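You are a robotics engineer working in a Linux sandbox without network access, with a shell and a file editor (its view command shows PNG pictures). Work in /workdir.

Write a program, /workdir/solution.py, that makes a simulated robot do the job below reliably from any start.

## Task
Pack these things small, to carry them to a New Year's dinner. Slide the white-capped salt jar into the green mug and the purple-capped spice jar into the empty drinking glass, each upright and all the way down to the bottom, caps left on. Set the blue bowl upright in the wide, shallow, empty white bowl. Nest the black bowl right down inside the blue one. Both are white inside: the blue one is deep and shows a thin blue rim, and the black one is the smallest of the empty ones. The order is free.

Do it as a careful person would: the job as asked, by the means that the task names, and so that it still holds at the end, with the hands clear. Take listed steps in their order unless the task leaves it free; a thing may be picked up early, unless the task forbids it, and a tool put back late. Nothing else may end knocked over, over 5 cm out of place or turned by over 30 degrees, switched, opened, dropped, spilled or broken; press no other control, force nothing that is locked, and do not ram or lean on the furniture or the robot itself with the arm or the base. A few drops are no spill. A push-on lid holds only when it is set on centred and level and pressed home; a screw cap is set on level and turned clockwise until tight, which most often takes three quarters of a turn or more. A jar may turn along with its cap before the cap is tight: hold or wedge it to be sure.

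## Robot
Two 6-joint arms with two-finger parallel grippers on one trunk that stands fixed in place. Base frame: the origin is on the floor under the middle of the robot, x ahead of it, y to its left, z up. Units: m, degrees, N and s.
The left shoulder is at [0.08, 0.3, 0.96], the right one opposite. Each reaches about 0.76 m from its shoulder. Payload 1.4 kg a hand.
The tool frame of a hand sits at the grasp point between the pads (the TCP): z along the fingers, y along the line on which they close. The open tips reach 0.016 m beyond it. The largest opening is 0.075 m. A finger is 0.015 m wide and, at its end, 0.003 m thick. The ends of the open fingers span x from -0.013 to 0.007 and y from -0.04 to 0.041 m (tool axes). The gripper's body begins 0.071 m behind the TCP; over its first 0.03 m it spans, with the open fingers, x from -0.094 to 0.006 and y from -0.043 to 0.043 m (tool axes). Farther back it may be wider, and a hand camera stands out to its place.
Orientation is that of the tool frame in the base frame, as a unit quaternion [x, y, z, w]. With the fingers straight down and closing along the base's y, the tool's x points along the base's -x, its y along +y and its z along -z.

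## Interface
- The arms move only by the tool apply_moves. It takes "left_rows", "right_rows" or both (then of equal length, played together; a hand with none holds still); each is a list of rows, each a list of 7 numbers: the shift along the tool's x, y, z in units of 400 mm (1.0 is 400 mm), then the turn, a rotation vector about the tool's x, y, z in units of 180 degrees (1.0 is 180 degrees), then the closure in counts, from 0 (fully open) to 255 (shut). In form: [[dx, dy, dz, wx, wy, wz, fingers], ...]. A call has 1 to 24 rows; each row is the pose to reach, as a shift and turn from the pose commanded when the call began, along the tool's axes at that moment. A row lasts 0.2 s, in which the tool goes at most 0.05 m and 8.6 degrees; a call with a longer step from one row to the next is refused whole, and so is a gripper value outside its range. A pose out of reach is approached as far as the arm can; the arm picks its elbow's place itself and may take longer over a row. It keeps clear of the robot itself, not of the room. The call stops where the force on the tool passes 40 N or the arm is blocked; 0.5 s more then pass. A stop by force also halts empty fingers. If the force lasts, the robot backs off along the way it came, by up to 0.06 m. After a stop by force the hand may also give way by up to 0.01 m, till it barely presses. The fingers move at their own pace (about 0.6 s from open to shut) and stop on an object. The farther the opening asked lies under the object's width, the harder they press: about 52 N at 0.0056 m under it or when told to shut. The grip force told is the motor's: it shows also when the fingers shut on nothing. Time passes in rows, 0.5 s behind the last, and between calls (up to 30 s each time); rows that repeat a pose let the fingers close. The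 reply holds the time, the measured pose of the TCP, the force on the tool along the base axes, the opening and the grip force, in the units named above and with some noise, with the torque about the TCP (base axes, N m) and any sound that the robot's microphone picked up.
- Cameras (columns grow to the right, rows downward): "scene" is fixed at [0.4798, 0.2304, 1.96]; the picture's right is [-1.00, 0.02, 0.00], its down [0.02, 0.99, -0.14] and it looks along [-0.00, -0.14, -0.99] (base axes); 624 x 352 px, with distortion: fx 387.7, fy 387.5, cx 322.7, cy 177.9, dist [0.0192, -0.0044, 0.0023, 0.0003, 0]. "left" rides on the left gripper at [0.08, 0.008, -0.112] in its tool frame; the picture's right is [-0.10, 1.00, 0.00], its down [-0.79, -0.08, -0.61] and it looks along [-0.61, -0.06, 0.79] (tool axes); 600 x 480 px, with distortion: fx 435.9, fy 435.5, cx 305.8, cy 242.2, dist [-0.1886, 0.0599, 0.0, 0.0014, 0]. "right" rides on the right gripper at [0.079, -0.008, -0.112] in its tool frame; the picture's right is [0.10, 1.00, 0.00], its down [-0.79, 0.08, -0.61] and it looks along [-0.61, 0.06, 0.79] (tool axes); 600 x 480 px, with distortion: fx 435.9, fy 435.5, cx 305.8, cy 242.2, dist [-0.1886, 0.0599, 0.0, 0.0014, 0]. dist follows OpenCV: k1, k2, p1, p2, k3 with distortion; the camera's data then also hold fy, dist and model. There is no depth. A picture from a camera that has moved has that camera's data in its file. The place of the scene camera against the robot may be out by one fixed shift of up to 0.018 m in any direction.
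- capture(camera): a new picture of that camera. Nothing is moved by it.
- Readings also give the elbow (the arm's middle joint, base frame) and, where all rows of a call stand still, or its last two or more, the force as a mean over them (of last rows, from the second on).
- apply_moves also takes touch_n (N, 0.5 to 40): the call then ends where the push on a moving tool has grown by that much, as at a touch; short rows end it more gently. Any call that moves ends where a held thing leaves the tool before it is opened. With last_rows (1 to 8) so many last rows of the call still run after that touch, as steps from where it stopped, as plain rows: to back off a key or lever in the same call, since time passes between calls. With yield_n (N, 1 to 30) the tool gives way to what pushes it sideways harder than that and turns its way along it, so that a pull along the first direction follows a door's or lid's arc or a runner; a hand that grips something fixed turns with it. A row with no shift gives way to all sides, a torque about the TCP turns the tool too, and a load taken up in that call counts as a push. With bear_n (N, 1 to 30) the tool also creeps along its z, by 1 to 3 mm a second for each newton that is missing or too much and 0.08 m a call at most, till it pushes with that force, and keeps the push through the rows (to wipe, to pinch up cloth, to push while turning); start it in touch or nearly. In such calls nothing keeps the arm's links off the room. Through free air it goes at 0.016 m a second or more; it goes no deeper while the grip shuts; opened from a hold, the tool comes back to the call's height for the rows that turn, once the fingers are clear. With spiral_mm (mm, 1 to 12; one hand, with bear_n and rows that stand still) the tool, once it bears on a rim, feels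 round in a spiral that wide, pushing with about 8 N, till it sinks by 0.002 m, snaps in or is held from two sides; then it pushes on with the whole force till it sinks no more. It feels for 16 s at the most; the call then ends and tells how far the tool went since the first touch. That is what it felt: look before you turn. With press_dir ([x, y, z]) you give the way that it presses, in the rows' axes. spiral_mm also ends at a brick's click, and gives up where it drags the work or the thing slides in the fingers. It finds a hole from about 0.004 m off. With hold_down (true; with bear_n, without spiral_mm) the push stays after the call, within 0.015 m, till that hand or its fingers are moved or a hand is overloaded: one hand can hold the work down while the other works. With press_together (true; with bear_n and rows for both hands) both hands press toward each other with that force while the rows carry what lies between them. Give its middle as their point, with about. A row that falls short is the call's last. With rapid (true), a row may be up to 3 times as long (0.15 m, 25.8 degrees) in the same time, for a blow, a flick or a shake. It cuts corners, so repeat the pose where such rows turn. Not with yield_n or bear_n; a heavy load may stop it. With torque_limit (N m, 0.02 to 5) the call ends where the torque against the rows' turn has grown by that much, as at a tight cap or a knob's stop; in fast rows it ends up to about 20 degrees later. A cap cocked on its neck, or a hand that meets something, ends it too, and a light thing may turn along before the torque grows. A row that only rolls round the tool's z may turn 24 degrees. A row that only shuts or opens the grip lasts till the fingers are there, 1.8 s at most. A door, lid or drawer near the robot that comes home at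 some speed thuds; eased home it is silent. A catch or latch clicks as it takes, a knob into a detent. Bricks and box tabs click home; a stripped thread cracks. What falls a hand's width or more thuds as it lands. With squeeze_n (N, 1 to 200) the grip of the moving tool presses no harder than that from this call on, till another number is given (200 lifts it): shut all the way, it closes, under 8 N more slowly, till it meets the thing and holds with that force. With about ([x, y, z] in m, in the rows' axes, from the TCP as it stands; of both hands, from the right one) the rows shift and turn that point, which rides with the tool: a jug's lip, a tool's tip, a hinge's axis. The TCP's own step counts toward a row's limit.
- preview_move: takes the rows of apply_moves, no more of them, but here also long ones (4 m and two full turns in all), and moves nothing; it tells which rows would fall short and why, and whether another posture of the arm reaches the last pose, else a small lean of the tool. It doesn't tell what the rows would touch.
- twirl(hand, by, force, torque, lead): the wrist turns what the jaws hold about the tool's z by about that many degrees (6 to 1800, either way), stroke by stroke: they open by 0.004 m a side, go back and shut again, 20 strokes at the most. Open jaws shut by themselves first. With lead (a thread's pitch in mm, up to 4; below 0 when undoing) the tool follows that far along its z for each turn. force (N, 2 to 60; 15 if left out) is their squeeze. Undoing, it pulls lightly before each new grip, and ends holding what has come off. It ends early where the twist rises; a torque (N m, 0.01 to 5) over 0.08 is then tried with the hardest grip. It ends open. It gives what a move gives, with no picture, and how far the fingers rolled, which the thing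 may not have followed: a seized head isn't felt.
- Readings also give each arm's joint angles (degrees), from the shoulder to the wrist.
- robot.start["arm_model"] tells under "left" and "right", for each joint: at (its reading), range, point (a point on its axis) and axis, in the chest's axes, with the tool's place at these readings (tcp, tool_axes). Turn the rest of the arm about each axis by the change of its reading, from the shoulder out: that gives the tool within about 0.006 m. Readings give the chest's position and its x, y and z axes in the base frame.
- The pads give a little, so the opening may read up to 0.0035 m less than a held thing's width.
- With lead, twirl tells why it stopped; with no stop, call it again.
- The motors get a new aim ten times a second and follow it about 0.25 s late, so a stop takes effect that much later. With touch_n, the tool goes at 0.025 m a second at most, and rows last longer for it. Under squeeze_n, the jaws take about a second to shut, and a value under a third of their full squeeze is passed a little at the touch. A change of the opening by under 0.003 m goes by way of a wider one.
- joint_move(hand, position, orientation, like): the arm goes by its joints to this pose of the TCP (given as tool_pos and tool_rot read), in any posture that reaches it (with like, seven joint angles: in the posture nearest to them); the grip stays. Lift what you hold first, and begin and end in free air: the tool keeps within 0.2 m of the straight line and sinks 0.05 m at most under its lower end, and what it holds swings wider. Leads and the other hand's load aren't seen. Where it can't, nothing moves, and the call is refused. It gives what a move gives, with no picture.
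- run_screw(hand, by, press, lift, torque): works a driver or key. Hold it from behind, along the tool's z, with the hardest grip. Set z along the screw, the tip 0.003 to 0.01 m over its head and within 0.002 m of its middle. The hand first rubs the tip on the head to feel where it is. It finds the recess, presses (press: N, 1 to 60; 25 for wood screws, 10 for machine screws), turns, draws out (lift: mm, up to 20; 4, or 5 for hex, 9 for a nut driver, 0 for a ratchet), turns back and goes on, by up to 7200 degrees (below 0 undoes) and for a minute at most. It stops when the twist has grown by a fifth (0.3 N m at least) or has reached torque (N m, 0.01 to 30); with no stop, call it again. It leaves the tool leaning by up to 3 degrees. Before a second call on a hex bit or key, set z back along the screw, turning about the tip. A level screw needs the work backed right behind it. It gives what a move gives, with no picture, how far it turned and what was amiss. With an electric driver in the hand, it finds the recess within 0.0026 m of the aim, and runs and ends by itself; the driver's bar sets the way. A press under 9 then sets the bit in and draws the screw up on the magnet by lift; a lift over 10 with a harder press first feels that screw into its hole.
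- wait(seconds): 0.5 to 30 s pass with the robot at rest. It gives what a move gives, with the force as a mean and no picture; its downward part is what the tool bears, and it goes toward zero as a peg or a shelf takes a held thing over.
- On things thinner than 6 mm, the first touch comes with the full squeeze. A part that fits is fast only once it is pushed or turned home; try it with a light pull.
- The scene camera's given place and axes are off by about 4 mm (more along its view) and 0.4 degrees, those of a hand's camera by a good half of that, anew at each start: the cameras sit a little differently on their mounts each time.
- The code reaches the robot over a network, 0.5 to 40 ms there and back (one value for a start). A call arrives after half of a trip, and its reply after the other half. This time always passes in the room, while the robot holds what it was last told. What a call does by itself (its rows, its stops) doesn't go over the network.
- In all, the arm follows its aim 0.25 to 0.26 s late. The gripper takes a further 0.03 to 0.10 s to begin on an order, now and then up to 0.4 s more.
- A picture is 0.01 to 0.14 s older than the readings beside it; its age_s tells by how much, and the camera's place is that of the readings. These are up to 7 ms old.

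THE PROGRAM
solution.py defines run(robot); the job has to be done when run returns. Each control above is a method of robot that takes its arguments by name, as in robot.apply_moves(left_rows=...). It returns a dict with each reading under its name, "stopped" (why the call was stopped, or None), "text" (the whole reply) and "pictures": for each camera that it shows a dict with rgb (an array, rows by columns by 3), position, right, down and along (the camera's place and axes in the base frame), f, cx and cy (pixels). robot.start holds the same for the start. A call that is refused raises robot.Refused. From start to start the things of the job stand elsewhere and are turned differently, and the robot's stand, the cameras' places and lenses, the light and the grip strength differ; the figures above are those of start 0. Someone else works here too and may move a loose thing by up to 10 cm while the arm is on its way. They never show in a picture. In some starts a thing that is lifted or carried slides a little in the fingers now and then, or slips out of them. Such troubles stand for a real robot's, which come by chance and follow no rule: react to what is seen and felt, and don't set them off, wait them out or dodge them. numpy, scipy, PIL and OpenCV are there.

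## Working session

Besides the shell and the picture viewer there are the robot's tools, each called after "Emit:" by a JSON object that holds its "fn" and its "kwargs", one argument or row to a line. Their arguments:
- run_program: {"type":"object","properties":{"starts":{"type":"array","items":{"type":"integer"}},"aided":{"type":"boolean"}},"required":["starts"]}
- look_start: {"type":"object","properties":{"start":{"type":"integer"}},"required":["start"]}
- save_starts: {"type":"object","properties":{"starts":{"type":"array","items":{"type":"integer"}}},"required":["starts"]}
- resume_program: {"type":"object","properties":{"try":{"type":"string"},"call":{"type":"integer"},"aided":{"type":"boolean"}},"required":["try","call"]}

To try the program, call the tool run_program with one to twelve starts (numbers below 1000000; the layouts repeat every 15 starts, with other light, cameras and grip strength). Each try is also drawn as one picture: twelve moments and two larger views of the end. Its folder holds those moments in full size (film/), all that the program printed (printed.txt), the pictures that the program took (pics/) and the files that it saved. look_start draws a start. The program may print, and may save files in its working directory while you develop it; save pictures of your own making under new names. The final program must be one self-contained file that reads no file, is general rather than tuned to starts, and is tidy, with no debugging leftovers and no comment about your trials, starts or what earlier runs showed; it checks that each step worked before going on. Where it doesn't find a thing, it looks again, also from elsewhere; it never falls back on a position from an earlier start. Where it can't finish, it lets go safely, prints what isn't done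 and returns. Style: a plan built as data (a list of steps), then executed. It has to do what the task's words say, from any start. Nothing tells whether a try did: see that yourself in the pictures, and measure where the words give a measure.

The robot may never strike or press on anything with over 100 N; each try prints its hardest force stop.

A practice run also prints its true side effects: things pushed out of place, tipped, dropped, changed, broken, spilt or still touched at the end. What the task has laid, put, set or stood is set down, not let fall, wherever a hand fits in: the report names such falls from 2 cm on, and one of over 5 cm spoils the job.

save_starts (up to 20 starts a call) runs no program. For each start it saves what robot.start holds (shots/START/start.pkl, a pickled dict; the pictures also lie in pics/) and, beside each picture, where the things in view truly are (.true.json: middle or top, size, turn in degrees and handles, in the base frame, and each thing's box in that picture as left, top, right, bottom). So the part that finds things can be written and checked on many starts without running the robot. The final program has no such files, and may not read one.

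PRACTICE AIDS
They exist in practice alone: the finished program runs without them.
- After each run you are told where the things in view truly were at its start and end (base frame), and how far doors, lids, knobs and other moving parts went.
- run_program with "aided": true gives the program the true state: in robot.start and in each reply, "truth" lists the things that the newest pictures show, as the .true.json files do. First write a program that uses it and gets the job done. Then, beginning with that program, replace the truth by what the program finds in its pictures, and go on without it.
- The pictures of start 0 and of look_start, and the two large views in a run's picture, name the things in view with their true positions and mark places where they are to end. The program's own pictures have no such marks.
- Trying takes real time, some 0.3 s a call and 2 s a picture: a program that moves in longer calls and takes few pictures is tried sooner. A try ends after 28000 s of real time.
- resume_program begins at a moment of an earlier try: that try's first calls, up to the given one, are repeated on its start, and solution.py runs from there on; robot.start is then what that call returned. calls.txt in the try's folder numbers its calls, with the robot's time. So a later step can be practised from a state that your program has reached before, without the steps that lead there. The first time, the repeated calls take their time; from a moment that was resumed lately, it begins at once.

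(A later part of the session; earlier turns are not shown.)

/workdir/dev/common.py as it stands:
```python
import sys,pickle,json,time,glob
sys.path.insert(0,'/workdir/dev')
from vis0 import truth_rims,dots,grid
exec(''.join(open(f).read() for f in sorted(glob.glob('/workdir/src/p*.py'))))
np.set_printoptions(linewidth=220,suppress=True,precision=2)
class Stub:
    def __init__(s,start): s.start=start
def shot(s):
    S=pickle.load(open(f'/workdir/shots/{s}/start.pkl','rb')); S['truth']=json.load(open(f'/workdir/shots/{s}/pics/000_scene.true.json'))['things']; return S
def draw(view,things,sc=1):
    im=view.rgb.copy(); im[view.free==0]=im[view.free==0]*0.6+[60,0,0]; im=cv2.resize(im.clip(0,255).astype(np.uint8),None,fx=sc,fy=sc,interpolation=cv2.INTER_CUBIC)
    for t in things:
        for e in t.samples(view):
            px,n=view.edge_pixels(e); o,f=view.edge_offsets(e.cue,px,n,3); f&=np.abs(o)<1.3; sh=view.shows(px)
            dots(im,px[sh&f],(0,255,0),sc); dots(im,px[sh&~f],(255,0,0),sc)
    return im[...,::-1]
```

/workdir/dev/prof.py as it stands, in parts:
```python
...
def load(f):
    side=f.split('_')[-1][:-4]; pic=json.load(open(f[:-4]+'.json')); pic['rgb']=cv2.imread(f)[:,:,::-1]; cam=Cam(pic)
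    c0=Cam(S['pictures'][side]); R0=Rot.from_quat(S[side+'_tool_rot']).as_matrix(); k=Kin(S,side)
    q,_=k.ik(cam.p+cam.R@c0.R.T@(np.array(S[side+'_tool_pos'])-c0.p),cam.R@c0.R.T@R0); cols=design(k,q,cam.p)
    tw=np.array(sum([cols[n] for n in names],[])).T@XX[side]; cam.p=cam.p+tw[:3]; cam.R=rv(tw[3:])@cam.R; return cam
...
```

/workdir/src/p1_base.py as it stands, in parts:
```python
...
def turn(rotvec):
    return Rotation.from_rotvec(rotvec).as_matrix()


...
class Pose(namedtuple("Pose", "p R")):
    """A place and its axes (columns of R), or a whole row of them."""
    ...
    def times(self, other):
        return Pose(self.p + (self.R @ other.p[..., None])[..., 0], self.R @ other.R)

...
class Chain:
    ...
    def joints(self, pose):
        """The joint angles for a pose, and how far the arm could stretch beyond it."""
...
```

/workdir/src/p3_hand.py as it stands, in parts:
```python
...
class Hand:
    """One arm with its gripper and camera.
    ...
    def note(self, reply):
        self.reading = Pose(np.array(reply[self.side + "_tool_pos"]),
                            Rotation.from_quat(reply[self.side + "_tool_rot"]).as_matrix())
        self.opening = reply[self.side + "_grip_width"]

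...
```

View /workdir/view/m.png

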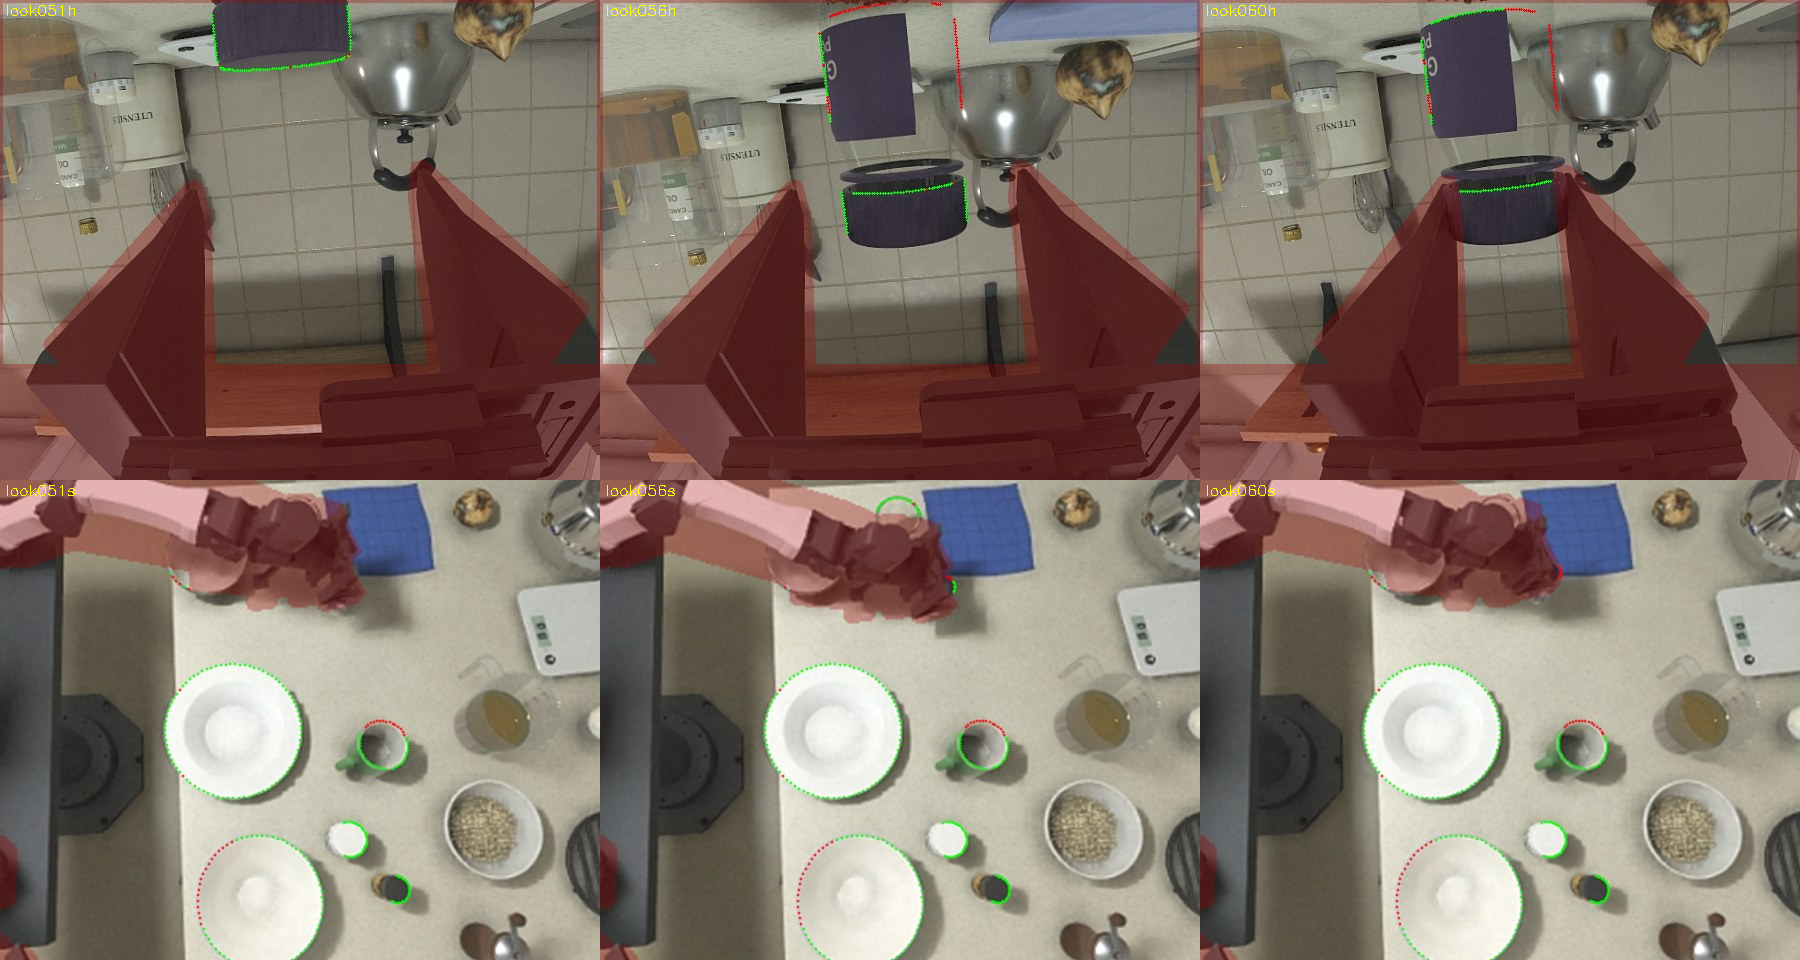

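```bash
cd /workdir
cat > dev/t_track.py <<'E'
exec(open('/workdir/dev/common.py').read())
D=pickle.load(open(sys.argv[1]+'/log.pkl','rb')); S=D['start']; H={a:Hand(Stub(S),a) for a in('left','right')}; C={a:H[a].reading for a in H}; lo=int(sys.argv[2]); hi=int(sys.argv[3])
for i,(n,kw,d) in enumerate(D['log'],1):
    if n!='apply_moves': continue
    a='left' if 'left_rows' in kw else 'right'; r=np.array(kw[a+'_rows'][-1]); h=H[a]; q0=h.chain.joints(C[a])[0]
    C[a]=C[a].times(Pose(r[:3]*.4,turn(r[3:6]*np.pi))); h.note(d); qc=h.chain.joints(C[a])[0]; q=h.chain.joints(h.reading)[0]
    if lo<=i<=hi: print(i,a[0],len(kw[a+'_rows']),'off',((h.reading.p-C[a].p)*1e3).round(0),'dq',np.degrees(q-qc).round(1),'moved',np.degrees(qc-q0).round(0),'q',np.degrees(q[1:4]).round(0))
    if d['stopped']: C[a]=h.reading
E
python3 dev/t_track.py runs/007_start2 8 26; python3 dev/t_track.py runs/007_start2 47 70; python3 - <<'E'
import pickle
L=pickle.load(open('/workdir/runs/007_start2/log.pkl','rb'))['log']; print(L[-1][2]['text'][:900]); print([k for k in L[-1][2]])
E
ls runs/007_start2/film
```

```text
8 l 11 off [-1.  1. -0.] dq [ 0.3 -0.3  0.4 -0.2 -0.3  0.1] moved [-57.  38. -25.   7.   1.  -1.] q [ 9. 52. 94.]
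9 l 2 off [-1.  1. -0.] dq [ 0.2 -0.3  0.4 -0.2 -0.3  0.1] moved [0. 0. 0. 0. 0. 0.] q [ 9. 52. 94.]
11 l 17 off [-0.  2.  2.] dq [ 0.3 -0.5  0.3 -0.  -0.3 -0.1] moved [-37.  20. -24.  -1.   3.  76.] q [30. 27. 93.]
12 l 2 off [-0.  2.  2.] dq [ 0.3 -0.5  0.2  0.  -0.3 -0.1] moved [0. 0. 0. 0. 0. 0.] q [30. 27. 93.]
14 l 19 off [-0. -3. -6.] dq [-0.2  0.5  0.3 -0.1 -0.4  0.3] moved [ 22.  -2.  14. -27.  22. -97.] q [28. 42. 66.]
15 l 2 off [-0. -3. -7.] dq [-0.2  0.5  0.4 -0.2 -0.4  0.3] moved [0. 0. 0. 0. 0. 0.] q [28. 42. 66.]
17 l 11 off [-3. -0.  4.] dq [-0.3 -0.7  0.2  0.4  0.6 -0.2] moved [  7.   9.  -6. -14. -53.  40.] q [36. 35. 52.]
18 l 2 off [-3. -0.  4.] dq [-0.2 -0.6  0.1  0.5  0.6 -0.2] moved [0. 0. 0. 0. 0. 0.] q [36. 35. 52.]
20 l 15 off [ 3. -0. -3.] dq [ 0.3  0.6 -0.1 -0.3 -0.3  0.5] moved [-16. -17.  11.  27.  24. -92.] q [21. 46. 78.]
21 l 2 off [ 3. -0. -3.] dq [ 0.3  0.5  0.  -0.4 -0.3  0.4] moved [0. 0. 0. 0. 0. 0.] q [21. 46. 78.]
23 l 13 off [ 2.  0. -5.] dq [ 0.4  0.8 -0.3  0.4 -0.4 -0.3] moved [-8. -4.  5. -6.  5. 73.] q [17. 51. 73.]
24 l 2 off [ 2.  0. -5.] dq [ 0.4  0.8 -0.4  0.4 -0.6 -0.1] moved [0. 0. 0. 0. 0. 0.] q [17. 51. 73.]
26 l 17 off [3. 1. 3.] dq [-0.6  0.5 -0.7 -0.1  0.4 -0.3] moved [ 91. -44.  26.  13.  -3.   2.] q [-28.  76.  86.]
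47 l 22 off [-2.  2.  2.] dq [ 0.2 -0.6  0.4  0.3 -0.2  0.2] moved [-65.  73. -39. -57.  19.  -8.] q [44. 38. 29.]
48 l 3 off [-0.  2.  5.] dq [ 0.2 -0.5  0.1 -0.1 -0.3 -0.2] moved [-0.  1. -2.  0.  0.  0.] q [46. 35. 29.]
49 l 3 off [1. 1. 7.] dq [ 0.3 -0.4 -0.4  0.1 -0.6 -0.3] moved [-0. -0.  0.  0.  0.  0.] q [46. 35. 30.]
52 l 6 off [  1.   1. -10.] dq [ 0.3  0.9 -0.   0.2 -0.7 -0.3] moved [ -0.  -1.  14. -12.   0.   0.] q [46. 50. 18.]
53 l 4 off [  0.   2. -16.] dq [ 0.3  1.1  0.4  0.2 -0.4 -0.1] moved [-0. -1. -0. -0.  0.  0.] q [45. 50. 17.]
54 l 3 off [  0.   2. -17.] dq [ 0.2  1.2  0.4  0.2 -0.2  0.1] moved [ 0. -0. -0. -0. -0. -0.] q [44. 50. 17.]
57 l 2 off [  0.   2. -16.] dq [ 0.2  1.1  0.3  0.2 -0.1  0.1] moved [0. 0. 0. 0. 0. 0.] q [44. 49. 17.]
58 l 7 off [  0.   2. -16.] dq [0.1 0.8 0.7 0.3 0.2 0.2] moved [  0.   0. -12.  12.  -0.  -0.] q [44. 38. 29.]
61 l 10 off [ 25. -39.  10.] dq [-7.7  3.  -4.4 -3.1 15.9 -6.8] moved [ 23. -20.  15.   8. -46.  20.] q [27. 48. 34.]
clock: 100.1
left_tool_pos: [0.6505, 0.2309, 1.145]
left_tool_rot: [0.136, 0.797, -0.076, 0.583]
left_contact_force: [-9.9, 0.4, -6.4]
left_moment: [0.03, -0.05, 0.02]
left_grip_width: 0.0
left_gripper_force: 42.7
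left_joint angles: [3.5, 26.8, 0.0, 61.8, 19.9, 77.0, -6.5]
left_elbow: [0.1989, 0.2911, 1.1959]
right_tool_pos: [0.2217, -0.462, 1.1595]
right_tool_rot: [0.353, 0.852, -0.144, 0.359]
right_contact_force: [0.8, 0.3, -0.3]
right_moment: [0.0, -0.01, -0.02]
right_grip_width: 0.075
right_gripper_force: 0.1
right_joint angles: [-45.8, -27.5, 0.0, 90.3, 71.7, 89.0, -0.3]
right_elbow: [-0.0107, -0.227, 1.1941]
left joints allow a turn about the tool's z of: [110.0, -120.0]
chest position: [-0.0, -0.0001, 0.9599]
chest axes: [[1.0, 0.0, -0.0001], [0.0, 1.0, 0.0], [0.0001, 0.0, 1.0]]
heard: thud
stopped in row 9 (left hand): the held thing left the tool; the commanded pose is now the m
['stopped', 'text', 'clock', 'left_tool_pos', 'left_tool_rot', 'left_contact_force', 'left_moment', 'left_grip_width', 'left_gripper_force', 'left_joint angles', 'left_elbow', 'right_tool_pos', 'right_tool_rot', 'right_contact_force', 'right_moment', 'right_grip_width', 'right_gripper_force', 'right_joint angles', 'right_elbow', "left joints allow a turn about the tool's z of", 'chest position', 'chest axes', 'heard', 'stopped in row 9 (left hand)', 'truth', 'pictures']
00_0s.png
01_13s.png
02_13s.png
03_23s.png
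04_36s.png
05_47s.png
06_53s.png
07_65s.png
08_73s.png
09_89s.png
10_93s.png
11_100s.png
```

```bash
cd /workdir && wc -l src/*.py dev/*.py && cat src/p1_base.py
```

```text
   200 src/p1_base.py
   442 src/p2_vision.py
   178 src/p3_hand.py
   230 src/p4_room.py
   148 src/p5_plan.py
   128 src/p6_job.py
     4 dev/build.py
    75 dev/cal1.py
    35 dev/cal2.py
    16 dev/common.py
    18 dev/e1.py
    30 dev/e2.py
    16 dev/e3.py
    27 dev/fake.py
    23 dev/fake2.py
    21 dev/feas.py
    48 dev/feas2.py
    16 dev/fing.py
    34 dev/harness.py
    52 dev/hooks.py
    39 dev/kin.py
     9 dev/mont.py
    52 dev/mv0.py
    35 dev/prof.py
    18 dev/t_det.py
    43 dev/t_edge.py
    19 dev/t_fing.py
    17 dev/t_plan.py
     8 dev/t_track.py
    33 dev/vis0.py
  2014 total
"""Packs two jars into a mug and a glass, and nests three bowls.

Every thing of the job is a solid of revolution. The program finds them by
their rims and outlines, calibrates both arms and the scene camera against
them, and then works through PLAN. Each step is planned against reach and
clearance, steered by fresh pictures, and checked before the next one begins.
Units are metres and radians, unless a name or docstring says degrees.
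"""
from collections import namedtuple
from contextlib import contextmanager
from copy import copy

import cv2
import numpy as np
from scipy.linalg import block_diag
from scipy.spatial.transform import Rotation

COUNTER = 0.914
UP = np.array([0.0, 0.0, 1.0])
FULL_OPENING = 0.075


class Trouble(Exception):
    """A step can't go on as it was planned."""


# ---------------------------------------------------------------- geometry

def unit(v):
    return v / (np.linalg.norm(v, axis=-1, keepdims=True) + 1e-12)


def dot(a, b):
    return (a * b).sum(-1)


def turn(rotvec):
    return Rotation.from_rotvec(rotvec).as_matrix()


def turn_between(r_from, r_to):
    """The rotation vector, in base axes, that takes r_from to r_to."""
    return Rotation.from_matrix(r_to @ np.swapaxes(r_from, -1, -2)).as_rotvec()


def turn_onto(a, b):
    """The shortest rotation that takes the direction a to b."""
    normal = np.cross(a, b)
    return turn(unit(normal) * np.arctan2(np.linalg.norm(normal), a @ b))


def level(heading):
    """The level direction with this heading."""
    heading = np.asarray(heading, float)
    return np.stack([np.cos(heading), np.sin(heading), 0 * heading], -1)


def heading_of(v):
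    return np.arctan2(v[..., 1], v[..., 0])


def flat(v):
    return v * [1, 1, 0]


def tool_axes(heading, pitch, roll=0.0):
    """Tool axes with the fingers pitched from straight down toward a heading."""
    angles = np.stack(np.broadcast_arrays(heading, np.pi - pitch, roll), -1)
    return Rotation.from_euler("ZYZ", angles).as_matrix()


def axes_of(*columns):
    u, _, vt = np.linalg.svd(np.array(columns, float).T)
    return u @ vt


def swing(point, origins, axes):
    """The twists at a point, as columns, of turns about axes (rows) through origins."""
    return np.vstack([np.cross(axes, point - origins).T, np.transpose(axes)])


def slide(axes):
    """The twists, as columns, of shifts along axes (rows)."""
    return np.vstack([np.transpose(axes), np.zeros((3, len(axes)))])


class Pose(namedtuple("Pose", "p R")):
    """A place and its axes (columns of R), or a whole row of them."""

    def to_base(self, points):
        return self.p[..., None, :] + points @ np.swapaxes(self.R, -1, -2)

    def times(self, other):
        return Pose(self.p + (self.R @ other.p[..., None])[..., 0], self.R @ other.R)

    def inverse(self):
        return Pose(-self.p @ self.R, self.R.T)

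    def shifted(self, shift):
        return Pose(self.p + shift, self.R)

    def twisted(self, twist):
        """Shifted by twist[:3] and turned on the spot by twist[3:]."""
        return Pose(self.p + twist[..., :3], turn(twist[..., 3:]) @ self.R)

    def turned_about(self, point, rotation):
        return Pose(point + rotation @ (self.p - point), rotation @ self.R)

    def twist_to(self, other):
        return np.concatenate([other.p - self.p, turn_between(self.R, other.R)], -1)

    def at(self, index):
        return Pose(self.p[index], self.R[index])


def row_of(poses):
    """Joins single poses and rows of poses into one row."""
    return Pose(np.concatenate([np.reshape(pose.p, (-1, 3)) for pose in poses]),
                np.concatenate([np.reshape(pose.R, (-1, 3, 3)) for pose in poses]))


def straight(poses, step=0.012, angle=np.radians(4)):
    """A closely spaced row of poses along straight legs through the given ones."""
    legs = [poses[0]]
    for a, b in zip(poses, poses[1:]):
        twist = a.twist_to(b)
        count = int(max(np.linalg.norm(twist[:3]) / step, np.linalg.norm(twist[3:]) / angle)) + 1
        legs.append(a.twisted(np.linspace(0, 1, count + 1)[1:, None] * twist))
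    return row_of(legs)


class Chain:
    """Closed-form kinematics of one arm, with its lengths taken from the arm model.

    The joints are heading, shoulder (from upright), elbow bend, wrist bend,
    side bend and roll.
    """

    def __init__(self, model, chest):
        point = np.array(model["point"]) + chest
        roll_axis = unit(np.array(model["axis"][6]))
        crossing = point[6] + roll_axis * dot(point[5] - point[6], roll_axis)
        tool = Pose(np.array(model["tcp"]) + chest, axes_of(*model["tool_axes"]))
        self.base = np.r_[point[0, :2], point[1, 2]]
        self.offset = np.linalg.norm(point[1] - self.base)
        self.upper = np.linalg.norm(point[3] - point[1])
        self.fore = np.linalg.norm(point[4] - point[3])
        self.link = np.linalg.norm(crossing - point[4])
        self.crossing = (crossing - tool.p) @ tool.R
        real = [0, 1, 3, 4, 5, 6]
        span = np.radians(np.array(model["range"])[real] - np.array(model["at"])[real, None])
        self.limits = self.joints(tool)[0][:, None] + span
        self.limits[0] = np.radians([-120, 120])

    def joints(self, pose):
        """The joint angles for a pose, and how far the arm could stretch beyond it."""
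        crossing = pose.p + pose.R @ self.crossing
        heading = heading_of(crossing - self.base)
        out, left = level(heading), level(heading + np.pi / 2)
        z = pose.R[..., 2]
        side = np.arcsin(np.clip(dot(z, left), -1, 1))
        slope = np.arctan2(dot(z, out), z[..., 2]) % (2 * np.pi)
        link = np.sin(slope)[..., None] * out + np.cos(slope)[..., None] * UP
        wrist = crossing - self.link * link - self.base
        ahead, above = dot(wrist, out) - self.offset, wrist[..., 2]
        stretch = np.hypot(ahead, above)
        cosine = (stretch**2 - self.upper**2 - self.fore**2) / (2 * self.upper * self.fore)
        elbow = np.arccos(np.clip(cosine, -1, 1))
        shoulder = np.arctan2(ahead, above) - np.arctan2(
            self.fore * np.sin(elbow), self.upper + self.fore * np.cos(elbow))
        x = np.cross(left, link)
        roll = np.arctan2(dot(pose.R[..., 0], np.cross(z, x)), dot(pose.R[..., 0], x))
        angles = np.stack([heading, shoulder, elbow, slope - shoulder - elbow, side, roll], -1)
        return angles, self.upper + self.fore - stretch

    def place(self, angles):
        """The tool's pose, and a point on each joint's axis with that axis."""
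        out, left = level(angles[..., 0]), level(angles[..., 0] + np.pi / 2)
        slopes = np.cumsum(angles[..., 1:4], -1)
        points = [self.base + 0 * out, self.base + self.offset * out]
        for index, length in enumerate((self.upper, self.fore, self.link)):
            slope = slopes[..., index, None]
            link = np.sin(slope) * out + np.cos(slope) * UP
            points.append(points[-1] + length * link)
        side, roll = angles[..., 4, None], angles[..., 5, None]
        z = np.cos(side) * link + np.sin(side) * left
        unrolled = np.cross(left, link)
        x = np.cos(roll) * unrolled + np.sin(roll) * np.cross(z, unrolled)
        R = np.stack([x, np.cross(z, x), z], -1)
        axes = np.stack([UP + 0 * out, left, left, left, -unrolled, z], -2)
        return Pose(points[-1] - R @ self.crossing, R), np.stack(points + points[-1:], -2), axes

    def spare(self, pose, offsets):
        """What is left of the reach and the joints' ranges, in metres; below 0 is out of reach."""
        angles, stretch = self.joints(pose)
        angles = angles - offsets
        room = np.minimum(angles - self.limits[:, 0], self.limits[:, 1] - angles)
        return np.minimum(stretch, 0.15 * room.min(-1))
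```

```bash
cd /workdir && cat src/p2_vision.py
```

```text
# ------------------------------------------------------------------ things

# A cue is a colour mix that is higher on one side of an edge, or along a thin line.
Cue = namedtuple("Cue", "mix line strong")
WHITE = Cue((0.15, 0.15, 0.7), False, 0.08)
DARK = Cue((-0.33, -0.33, -0.33), False, 0.12)
GREEN = Cue((-0.5, 1.0, -0.5), False, 0.06)
PURPLE = Cue((0.5, -1.0, 0.5), False, 0.05)
BLUE = Cue((-1.0, 0.0, 1.0), False, 0.08)
BRIGHT_LINE = Cue((0.5, 0.0, 0.5), True, 0.03)
DARK_LINE = Cue((-0.33, -0.33, -0.33), True, 0.03)

# A ring is a circle round a thing's axis. Its part is "rim" (all round, seen from above, with the
# cue inside), "far" (where it is the outline, likewise), "lip" (the near half, with the cue outside)
# or "band" (on the near wall, with the cue above).
Ring = namedtuple("Ring", "cue radius height part")
# Flanks are the two side outlines of a cylinder.
Flanks = namedtuple("Flanks", "cue radius low high")
# The outline is a list of (radius, height). Floor is the height at which a thing rests inside, or
# None for a closed one. It is searched for by its mark, which has to reach score, and the brightness
# inside the mark, against that around it, has to lie in the range shade. Its edges serve for fits.
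Shape = namedtuple("Shape", "label outline floor mark score shade edges")

WHITE_RIM = Ring(WHITE, .115, .044, "rim")
BLUE_RIM = Ring(WHITE, .094, .085, "rim")
BLACK_RIM = Ring(WHITE, .073, .068, "rim")
GLASS_RIM = Ring(DARK_LINE, .0388, .091, "rim")
SALT_CAP = Ring(WHITE, .0264, .083, "far")
SPICE_CAP = Ring(PURPLE, .0188, .0885, "far")
PEPPER_CAP = Ring(DARK, .0188, .0885, "far")

SHAPES = {
    "white": Shape("white bowl", [(.055, 0), (.085, .036), (.115, .041), (.115, .045)], .009,
                   WHITE_RIM, .55, (.9, 2), [WHITE_RIM]),
    "blue": Shape("blue bowl", [(.034, 0), (.043, .01), (.074, .05), (.095, .085)], .011,
                  BLUE_RIM, .5, (.8, 2), [BLUE_RIM]),
    "black": Shape("black bowl", [(.034, 0), (.043, .01), (.063, .03), (.072, .05), (.075, .068)], .01,
                   BLACK_RIM, .5, (.92, 2), [BLACK_RIM]),
    "mug": Shape("green mug", [(.0395, 0), (.0395, .095)], .007,
                 Ring(BRIGHT_LINE, .0375, .095, "rim"), .28, (.2, 1.5),
                 [Ring(WHITE, .0392, .095, "far"), Ring(GREEN, .0375, .0945, "lip"),
                  Flanks(GREEN, .039, .012, .09), Ring(GREEN, .038, .002, "band")]),
    "glass": Shape("drinking glass", [(.036, 0), (.04, .092)], .012, GLASS_RIM, .38, (.5, 1.1), [GLASS_RIM]),
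    "salt": Shape("salt jar", [(.027, 0), (.027, .083)], None, SALT_CAP, .65, (1.0, 3),
                  [SALT_CAP, Flanks(WHITE, .0264, .068, .081), Ring(BLUE, .027, .0235, "band")]),
    "spice": Shape("spice jar", [(.02, 0), (.02, .089)], None, SPICE_CAP, .55, (.3, 1.0),
                   [SPICE_CAP, Flanks(PURPLE, .0194, .074, .087), Ring(PURPLE, .0195, .073, "band"),
                    Flanks(PURPLE, .02, .026, .052), Ring(PURPLE, .02, .024, "band")]),
    "pepper": Shape("pepper jar", [(.02, 0), (.02, .089)], None, PEPPER_CAP, .6, (0, .45), [PEPPER_CAP]),
    "handle": Shape("mug handle", [(.016, .02), (.016, .086)], None, None, None, None, []),
}

# Points on an edge, the edge's direction there, and the way to the side with the cue.
Samples = namedtuple("Samples", "cue points along inward")


class Thing:
    """A thing whose pose is at the middle of its foot, with z along its axis."""

    def __init__(self, name, pose):
        self.name, self.shape, self.pose = name, SHAPES[name], pose
        self.radius, self.height = self.shape.outline[-1]
        self.is_jar = self.shape.floor is None

    @classmethod
    def standing(cls, name, foot):
        return cls(name, Pose(np.array(foot, float), np.eye(3)))

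    @property
    def foot(self):
        return self.pose.p

    @property
    def axis(self):
        return self.pose.R[:, 2]

    @property
    def top(self):
        return self.foot + self.height * self.axis

    @property
    def tilt(self):
        return np.arccos(np.clip(self.axis[2], -1, 1))

    def section(self, points):
        """The points as (radius, height) about the thing's axis, and the wall's radius at each."""
        local = (points - self.foot) @ self.pose.R
        radii, heights = np.array(self.shape.outline).T
        wall = np.interp(local[..., 2], heights, radii, left=0, right=0)
        return np.stack([np.hypot(local[..., 0], local[..., 1]), local[..., 2]], -1), wall

    def distance(self, points):
        """How far points lie outside the thing, whose hollow counts as solid."""
        spot, wall = self.section(points)
        outline = np.array(self.shape.outline)
        corners = np.vstack([[-1, outline[0, 1]], outline, [-1, outline[-1, 1]]])
        gap = np.inf
        for a, b in zip(corners, corners[1:]):
            share = np.clip((spot - a) @ (b - a) / dot(b - a, b - a), 0, 1)
            gap = np.minimum(gap, np.linalg.norm(spot - a - share[..., None] * (b - a), axis=-1))
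        return np.where(spot[..., 0] < wall, -gap, gap)

    def hides(self, points, eye):
        """Which of the points the thing hides from the eye."""
        steps = np.minimum(np.arange(0.002, 0.2, 0.006), np.linalg.norm(eye - points, axis=-1).min())
        spot, wall = self.section(points[:, None] + steps[:, None] * unit(eye - points)[:, None])
        inside = spot[..., 0] < wall
        return inside.any(1) & (self.is_jar | (~inside & (wall > 0)).any(1))

    def skin(self):
        """Points on the outside, in the thing's own axes."""
        around = level(np.arange(16) * np.pi / 8)
        return np.vstack([radius * around + height * UP for radius, height in self.shape.outline])

    def samples(self, view):
        """The thing's edges as the view would show them."""
        eye = (view.pose.p - self.foot) @ self.pose.R
        per_metre = view.focal[0] / np.linalg.norm(eye - self.height * UP) / 2.5
        for edge in self.shape.edges:
            make = ring_samples if isinstance(edge, Ring) else flank_samples
            points, along, inward = make(edge, eye, per_metre)
            points = self.pose.to_base(points)
            seen = np.ones(len(points), bool)
            for other in view.solids:
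                if other.name != self.name and seen.any():
                    seen &= ~other.hides(points, view.pose.p)
            yield Samples(edge.cue, points[seen], along[seen] @ self.pose.R.T, inward[seen] @ self.pose.R.T)


def ring_samples(ring, eye, per_metre):
    count = int(np.clip(2 * np.pi * ring.radius * per_metre, 48, 150))
    outward = level(np.arange(count) * 2 * np.pi / count)
    points = ring.radius * outward + ring.height * UP
    to_eye = unit(eye - points)
    facing, above = dot(outward, to_eye), to_eye[:, 2]
    seen, inward = {
        "rim": (above > 0.1, -outward),
        "far": ((facing < 0.05) & (above > 0.05), -outward),
        "lip": ((facing > 0.1) & (above > 0.05), outward - UP),
        "band": (facing > 0.55, 0 * outward + UP),
    }[ring.part]
    return points[seen], np.cross(UP, outward)[seen], inward[seen]


def flank_samples(flanks, eye, per_metre):
    away = np.hypot(*eye[:2])
    sideways = away / np.linalg.norm(eye - flanks.high * UP)
    count = min(int((flanks.high - flanks.low) * per_metre * sideways), 40) if sideways > 0.55 else 0
    aside = np.arccos(min(flanks.radius / away, 1.0))
    outward = np.repeat(level(heading_of(eye) + np.array([aside, -aside])), count, 0)
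    heights = np.tile(np.linspace(flanks.low, flanks.high, count), 2)
    return flanks.radius * outward + heights[:, None] * UP, UP + 0 * outward, -outward


# ------------------------------------------------------------------ vision

def sample(image, pixels):
    """Interpolates a one-channel image at any array of pixel places."""
    places = pixels.reshape(-1, 2).astype(np.float32)
    padded = np.zeros((len(places) // 1024 + 1, 1024, 2), np.float32)
    padded.reshape(-1, 2)[:len(places)] = places
    values = cv2.remap(image, padded, None, cv2.INTER_LINEAR, borderMode=cv2.BORDER_REPLICATE)
    return values.ravel()[:len(places)].reshape(pixels.shape[:-1])


class View:
    """A picture with its camera's pose, which a fit may move away from guess.

    The picture's free part is what the robot doesn't cover; solids may hide edges in it.
    """

    def __init__(self, picture):
        self.rgb = np.asarray(picture["rgb"], np.float32)
        self.focal = np.array([picture["f"], picture.get("fy", picture["f"])])
        self.centre = np.array([picture["cx"], picture["cy"]])
        self.dist = np.array(picture.get("dist", np.zeros(5)))
        self.pose = self.guess = Pose(np.array(picture["position"], float),
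                                      axes_of(picture["right"], picture["down"], picture["along"]))
        self.free = np.zeros(self.rgb.shape[:2], np.float32)
        self.free[3:-3, 3:-3] = 1
        self.solids = []
        self.cached = {}

    def project(self, points):
        local = (points - self.pose.p) @ self.pose.R
        depth = np.maximum(local[..., 2], 1e-3)
        x, y = local[..., 0] / depth, local[..., 1] / depth
        r2 = np.minimum(x * x + y * y, 1.5)
        k1, k2, p1, p2, k3 = self.dist
        gain = 1 + r2 * (k1 + r2 * (k2 + r2 * k3))
        bent = np.stack([x * gain + 2 * p1 * x * y + p2 * (r2 + 2 * x * x),
                         y * gain + p1 * (r2 + 2 * y * y) + 2 * p2 * x * y], -1)
        return np.clip(bent * self.focal + self.centre, -3000, 3000)

    def hide(self, points, margin):
        """Leaves out the part of the picture that a convex solid covers, and margin pixels more."""
        if ((points - self.pose.p) @ self.pose.R[:, 2]).min() > 0:
            hull = cv2.convexHull(self.project(points).round().astype(np.int32))
            cv2.fillConvexPoly(self.free, hull, 0)
            cv2.polylines(self.free, [hull], True, 0, 2 * margin)

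    def shows(self, pixels):
        return sample(self.free, pixels) > 0.99

    def colours(self, blur):
        """The blurred picture, scaled so that its usual colour is white."""
        if blur not in self.cached:
            usual = np.percentile(self.rgb[self.free > 0][::7], 70, axis=0) + 1
            self.cached[blur] = cv2.GaussianBlur(self.rgb / usual.astype(np.float32), (0, 0), blur)
        return self.cached[blur]

    def channel(self, cue, blur):
        if (cue, blur) not in self.cached:
            self.cached[cue, blur] = self.colours(blur) @ np.float32(cue.mix)
        return self.cached[cue, blur]

    def values(self, cue, points):
        """The cue's channel at these points, and nan where the picture doesn't show them."""
        pixels = self.project(points)
        return np.where(self.shows(pixels), sample(self.channel(cue, 0.8), pixels), np.nan)

    def edge_pixels(self, edge):
        """Where an edge's samples lie in the picture, and its normals toward the cue."""
        pixels = self.project(edge.points)
        along = unit(self.project(edge.points + 1e-4 * edge.along) - pixels)
        normals = along[:, ::-1] * [1, -1]
        inward = self.project(edge.points + 1e-4 * edge.inward) - pixels
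        return pixels, normals * np.sign(dot(normals, inward))[:, None]

    def response(self, cue, pixels, normals, blur):
        """How strongly the cue shows across given normals, and what speaks against it."""
        image = self.channel(cue, blur)
        across = normals * (2.0 if cue.line else 1.3) * blur
        along = across[..., ::-1] * [1, -1]
        inside, outside = sample(image, pixels + across), sample(image, pixels - across)
        against = np.abs(sample(image, pixels + along) - sample(image, pixels - along)) / cue.strong
        if cue.line:
            return (sample(image, pixels) - np.maximum(inside, outside)) / cue.strong, against / 2
        return (inside - outside) / cue.strong, against

    def edge_offsets(self, cue, pixels, normals, reach):
        """For each pixel, how far along its normal the best edge lies, and whether there is one."""
        steps = np.arange(-reach - 0.5, reach + 0.6, 0.5)
        places = pixels[:, None] + steps[:, None] * normals[:, None]
        strength, against = self.response(cue, places, normals[:, None], 0.9)
        before, middle, after = strength[:, :-2], strength[:, 1:-1], strength[:, 2:]
        peak = (middle >= before) & (middle > after) & (middle > 0.3) & (middle > 1.5 * against[:, 1:-1])
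        peak &= self.shows(places[:, 1:-1])
        merit = peak * np.sqrt(np.clip(middle, 0, 4)) * np.exp(-1.2 * (steps[1:-1] / reach)**2)
        best = np.arange(len(pixels)), merit.argmax(1)
        bend = np.minimum(before[best] - 2 * middle[best] + after[best], -1e-6)
        nudge = np.clip(0.25 * (before[best] - after[best]) / bend, -0.5, 0.5)
        return steps[1:-1][best[1]] + nudge, merit[best] > 0

    def match(self, things, shifts):
        """How well the things' edges match the blurred picture, for each shift in pixels."""
        total = np.zeros(len(shifts))
        for thing in things:
            for edge in thing.samples(self):
                pixels, normals = self.edge_pixels(edge)
                places = pixels[::2] + shifts[:, None]
                strength, against = self.response(edge.cue, places, normals[::2], 2.2)
                total += (np.clip(strength - against, 0, 1) * self.shows(places)).sum(1)
        return total

    def support(self, thing):
        """How many of the thing's edge samples the picture should show, and how many it does."""
        shown = found = 0
        for edge in thing.samples(self):
            pixels, normals = self.edge_pixels(edge)
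            offsets, sharp = self.edge_offsets(edge.cue, pixels, normals, 3)
            free = self.shows(pixels)
            shown += free.sum()
            found += (free & sharp & (np.abs(offsets) < 1.3)).sum()
        return Support(shown, found)


class Support(namedtuple("Support", "shown found")):
    @property
    def confirms(self):
        return self.found >= max(12, 0.5 * self.shown)

    @property
    def denies(self):
        return self.shown >= 14 and self.found < 0.35 * self.shown


def spread(*slack):
    """The covariance of parts that are each uncertain by so much."""
    return np.diag(np.square(slack))


STILL = spread(*[1e-5] * 6)


def fit(views, view_spread, things, thing_spreads, reaches):
    """Moves views and things till the things' edges lie on those of the pictures.

    The spreads are the covariances of their twists: one for all views, and one for each thing.
    reaches gives the search width in pixels for each round.
    """
    starts = [thing.pose for thing in things]
    stiffness = np.linalg.inv(block_diag(view_spread, *thing_spreads))
    state = np.concatenate([view.guess.twist_to(view.pose) for view in views] + [np.zeros(6)] * len(things))
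    for reach in reaches:
        slopes, offsets = edge_equations(views, things, reach)
        step = np.zeros(len(state))
        for _ in range(5):
            weights = 1 / (1 + ((offsets - slopes @ step) / (0.3 * reach))**2)**2
            step = np.linalg.solve(slopes.T @ (weights[:, None] * slopes) + stiffness,
                                   slopes.T @ (weights * offsets) - stiffness @ state)
        state += step
        twists = state.reshape(-1, 6)
        for view, twist in zip(views, twists):
            view.pose = view.guess.twisted(twist)
        for thing, start, twist in zip(things, starts, twists[len(views):]):
            thing.pose = start.twisted(twist)


def edge_equations(views, things, reach):
    """One linear equation in the twists of views and things for each edge sample that is found."""
    count = len(views) + len(things)
    all_slopes, all_offsets = [np.zeros((0, 6 * count))], [np.zeros(0)]
    for v, view in enumerate(views):
        for t, thing in enumerate(things, len(views)):
            for edge in thing.samples(view):
                pixels, normals = view.edge_pixels(edge)
                offsets, found = view.edge_offsets(edge.cue, pixels, normals, reach)
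                found &= view.shows(pixels)
                points, pixels, normals = edge.points[found], pixels[found], normals[found]
                nudged = view.project(points[:, None] + 1e-5 * np.eye(3))
                pull = dot(nudged - pixels[:, None], normals[:, None]) / 1e-5
                slopes = np.zeros((len(points), count, 6))
                slopes[:, v] = -np.hstack([pull, np.cross(points - view.pose.p, pull)])
                slopes[:, t] = np.hstack([pull, np.cross(points - thing.pose.p, pull)])
                all_slopes.append(slopes.reshape(len(points), 6 * count))
                all_offsets.append(offsets[found])
    return np.vstack(all_slopes), np.concatenate(all_offsets)


def aim_roughly(view, things):
    """Turns a view whose axes may be several degrees out onto the things that it shows."""
    steps = np.arange(-75, 76, 3)
    shifts = np.stack(np.meshgrid(steps, steps), -1).reshape(-1, 2)
    options = []
    for roll in np.radians(np.arange(-6, 6.1, 2)):
        view.pose = Pose(view.guess.p, view.guess.R @ turn([0, 0, roll]))
        match = view.match(things, shifts)
        right, down = shifts[match.argmax()] / view.focal
        options.append((match.max(), view.pose.R @ turn([down, -right, 0])))
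    view.pose = Pose(view.guess.p, max(options, key=lambda option: option[0])[1])


# The part of the counter that is searched, as a grid.
CELL = 0.002
AREA = np.stack(np.meshgrid(np.arange(0.3, 0.92, CELL), np.arange(-0.7, 0.7, CELL), [0.0],
                            indexing="ij"), -1)[:, :, 0]


def ring_places(view, name, base):
    """The feet, on the height base, at which a thing's top ring is seen, best first."""
    shape = SHAPES[name]
    ring = shape.mark
    pixels = view.project(AREA + (base + ring.height) * UP)
    image, shown = sample(view.channel(ring.cue, 0.8), pixels), view.shows(pixels)
    width = max(1.5 * (view.pose.p[2] - base) / view.focal[0] / CELL, 1.5)

    def moved(layer, shift):
        matrix = np.float32([[1, 0, -shift[1]], [0, 1, -shift[0]]])
        return cv2.warpAffine(layer, matrix, layer.shape[::-1], borderMode=cv2.BORDER_REPLICATE)

    score = np.zeros(image.shape, np.float32)
    directions = level(np.arange(32) * np.pi / 16)
    for outward in directions:
        inside, outside = moved(image, -width * outward), moved(image, width * outward)
        along = width * np.cross(UP, outward)
        against = np.abs(moved(image, along) - moved(image, -along))
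        if ring.cue.line:
            strength = np.maximum(image - np.maximum(inside, outside) - against / 4, 0) * shown
        else:
            strength = np.maximum(inside - outside - against, 0) * shown
        vote = strength / (strength + ring.cue.strong / 2) / len(directions)
        score += moved(vote, ring.radius / CELL * outward)
    peaks = (score == cv2.dilate(score, np.ones((11, 11)))) & (score > shape.score)
    return AREA[peaks][np.argsort(-score[peaks])] + base * UP


def disc(thing, inner, outer, height):
    """Points between two radii about the thing's axis."""
    radii = np.linspace(inner, outer, 7)[:, None, None]
    return thing.pose.to_base((radii * level(np.arange(24) * np.pi / 12)).reshape(-1, 3) + height * UP)


def shade_fits(view, thing):
    """Whether the thing's inside is as bright as it should be; a filled one's isn't."""
    inside = -view.values(DARK, disc(thing, 0, 0.7 * thing.radius, 0.85 * thing.height))
    around = -view.values(DARK, disc(thing, 1.3 * thing.radius, 1.3 * thing.radius + 0.03, thing.height / 2))
    if np.isnan(inside).all() or np.isnan(around).all():
        return False
    low, high = thing.shape.shade
    return low < np.nanmedian(inside) / np.nanpercentile(around, 60) < high


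def find(view, name, others, near=None):
    """The thing where it stands free on the counter, or None; places near a point come first."""
    feet = list(ring_places(view, name, COUNTER))
    if near is not None:
        feet.sort(key=lambda foot: np.linalg.norm(foot - near) > 0.15)
    for foot in feet:
        thing = Thing.standing(name, foot)
        outline = thing.pose.to_base(thing.skin())
        if all(other.distance(outline).min() > -0.012 for other in others) and shade_fits(view, thing):
            return thing
    return None


def handle_of(view, mug):
    """The mug's handle, as an upright cylinder where most green stands out from the mug."""
    headings = np.radians(np.arange(0, 360, 6))
    spots = [Thing.standing("handle", mug.foot + 0.06 * level(heading)) for heading in headings]
    arch = [(0.05, 0.082), (0.06, 0.08), (0.068, 0.072), (0.073, 0.055), (0.066, 0.035)]
    points = np.array([mug.foot + out * level(headings) + up * UP for out, up in arch])
    beside = ~mug.hides(points.reshape(-1, 3), view.pose.p).reshape(points.shape[:2])
    behind = points + 0.02 * unit(points - view.pose.p)
    beside &= ~mug.hides(behind.reshape(-1, 3), 2 * mug.top - view.pose.p).reshape(points.shape[:2])
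    green = np.nan_to_num(view.values(GREEN, points))
    return spots[np.argmax(np.where(beside, green, 0.3 * green).sum(0))]


def counter_edge(view, things):
    """How far ahead the counter begins: the nearest line across before which the colour changes."""
    feet = np.array([thing.foot for thing in things])
    ahead = np.arange(feet[:, 0].min() - 0.03, 0.2, -CELL)
    across = np.arange(feet[:, 1].min() - 0.1, feet[:, 1].max() + 0.05, 0.004)
    points = np.stack(np.meshgrid(ahead, across, [COUNTER], indexing="ij"), -1)[:, :, 0]
    colours = np.stack([view.values(cue, points) / cue.strong for cue in (DARK, BLUE)], -1)
    for thing in things:
        colours[thing.hides(points.reshape(-1, 3), view.pose.p).reshape(points.shape[:2])] = np.nan
    change = np.nan_to_num(np.linalg.norm(colours[4:] - colours[:-4], axis=-1))
    strength = np.percentile(change, 60, axis=1)
    first = np.argmax(strength > min(0.5 * strength.max(), 0.6))
    return ahead[2 + first + np.argmax(strength[first:first + 4])]
```

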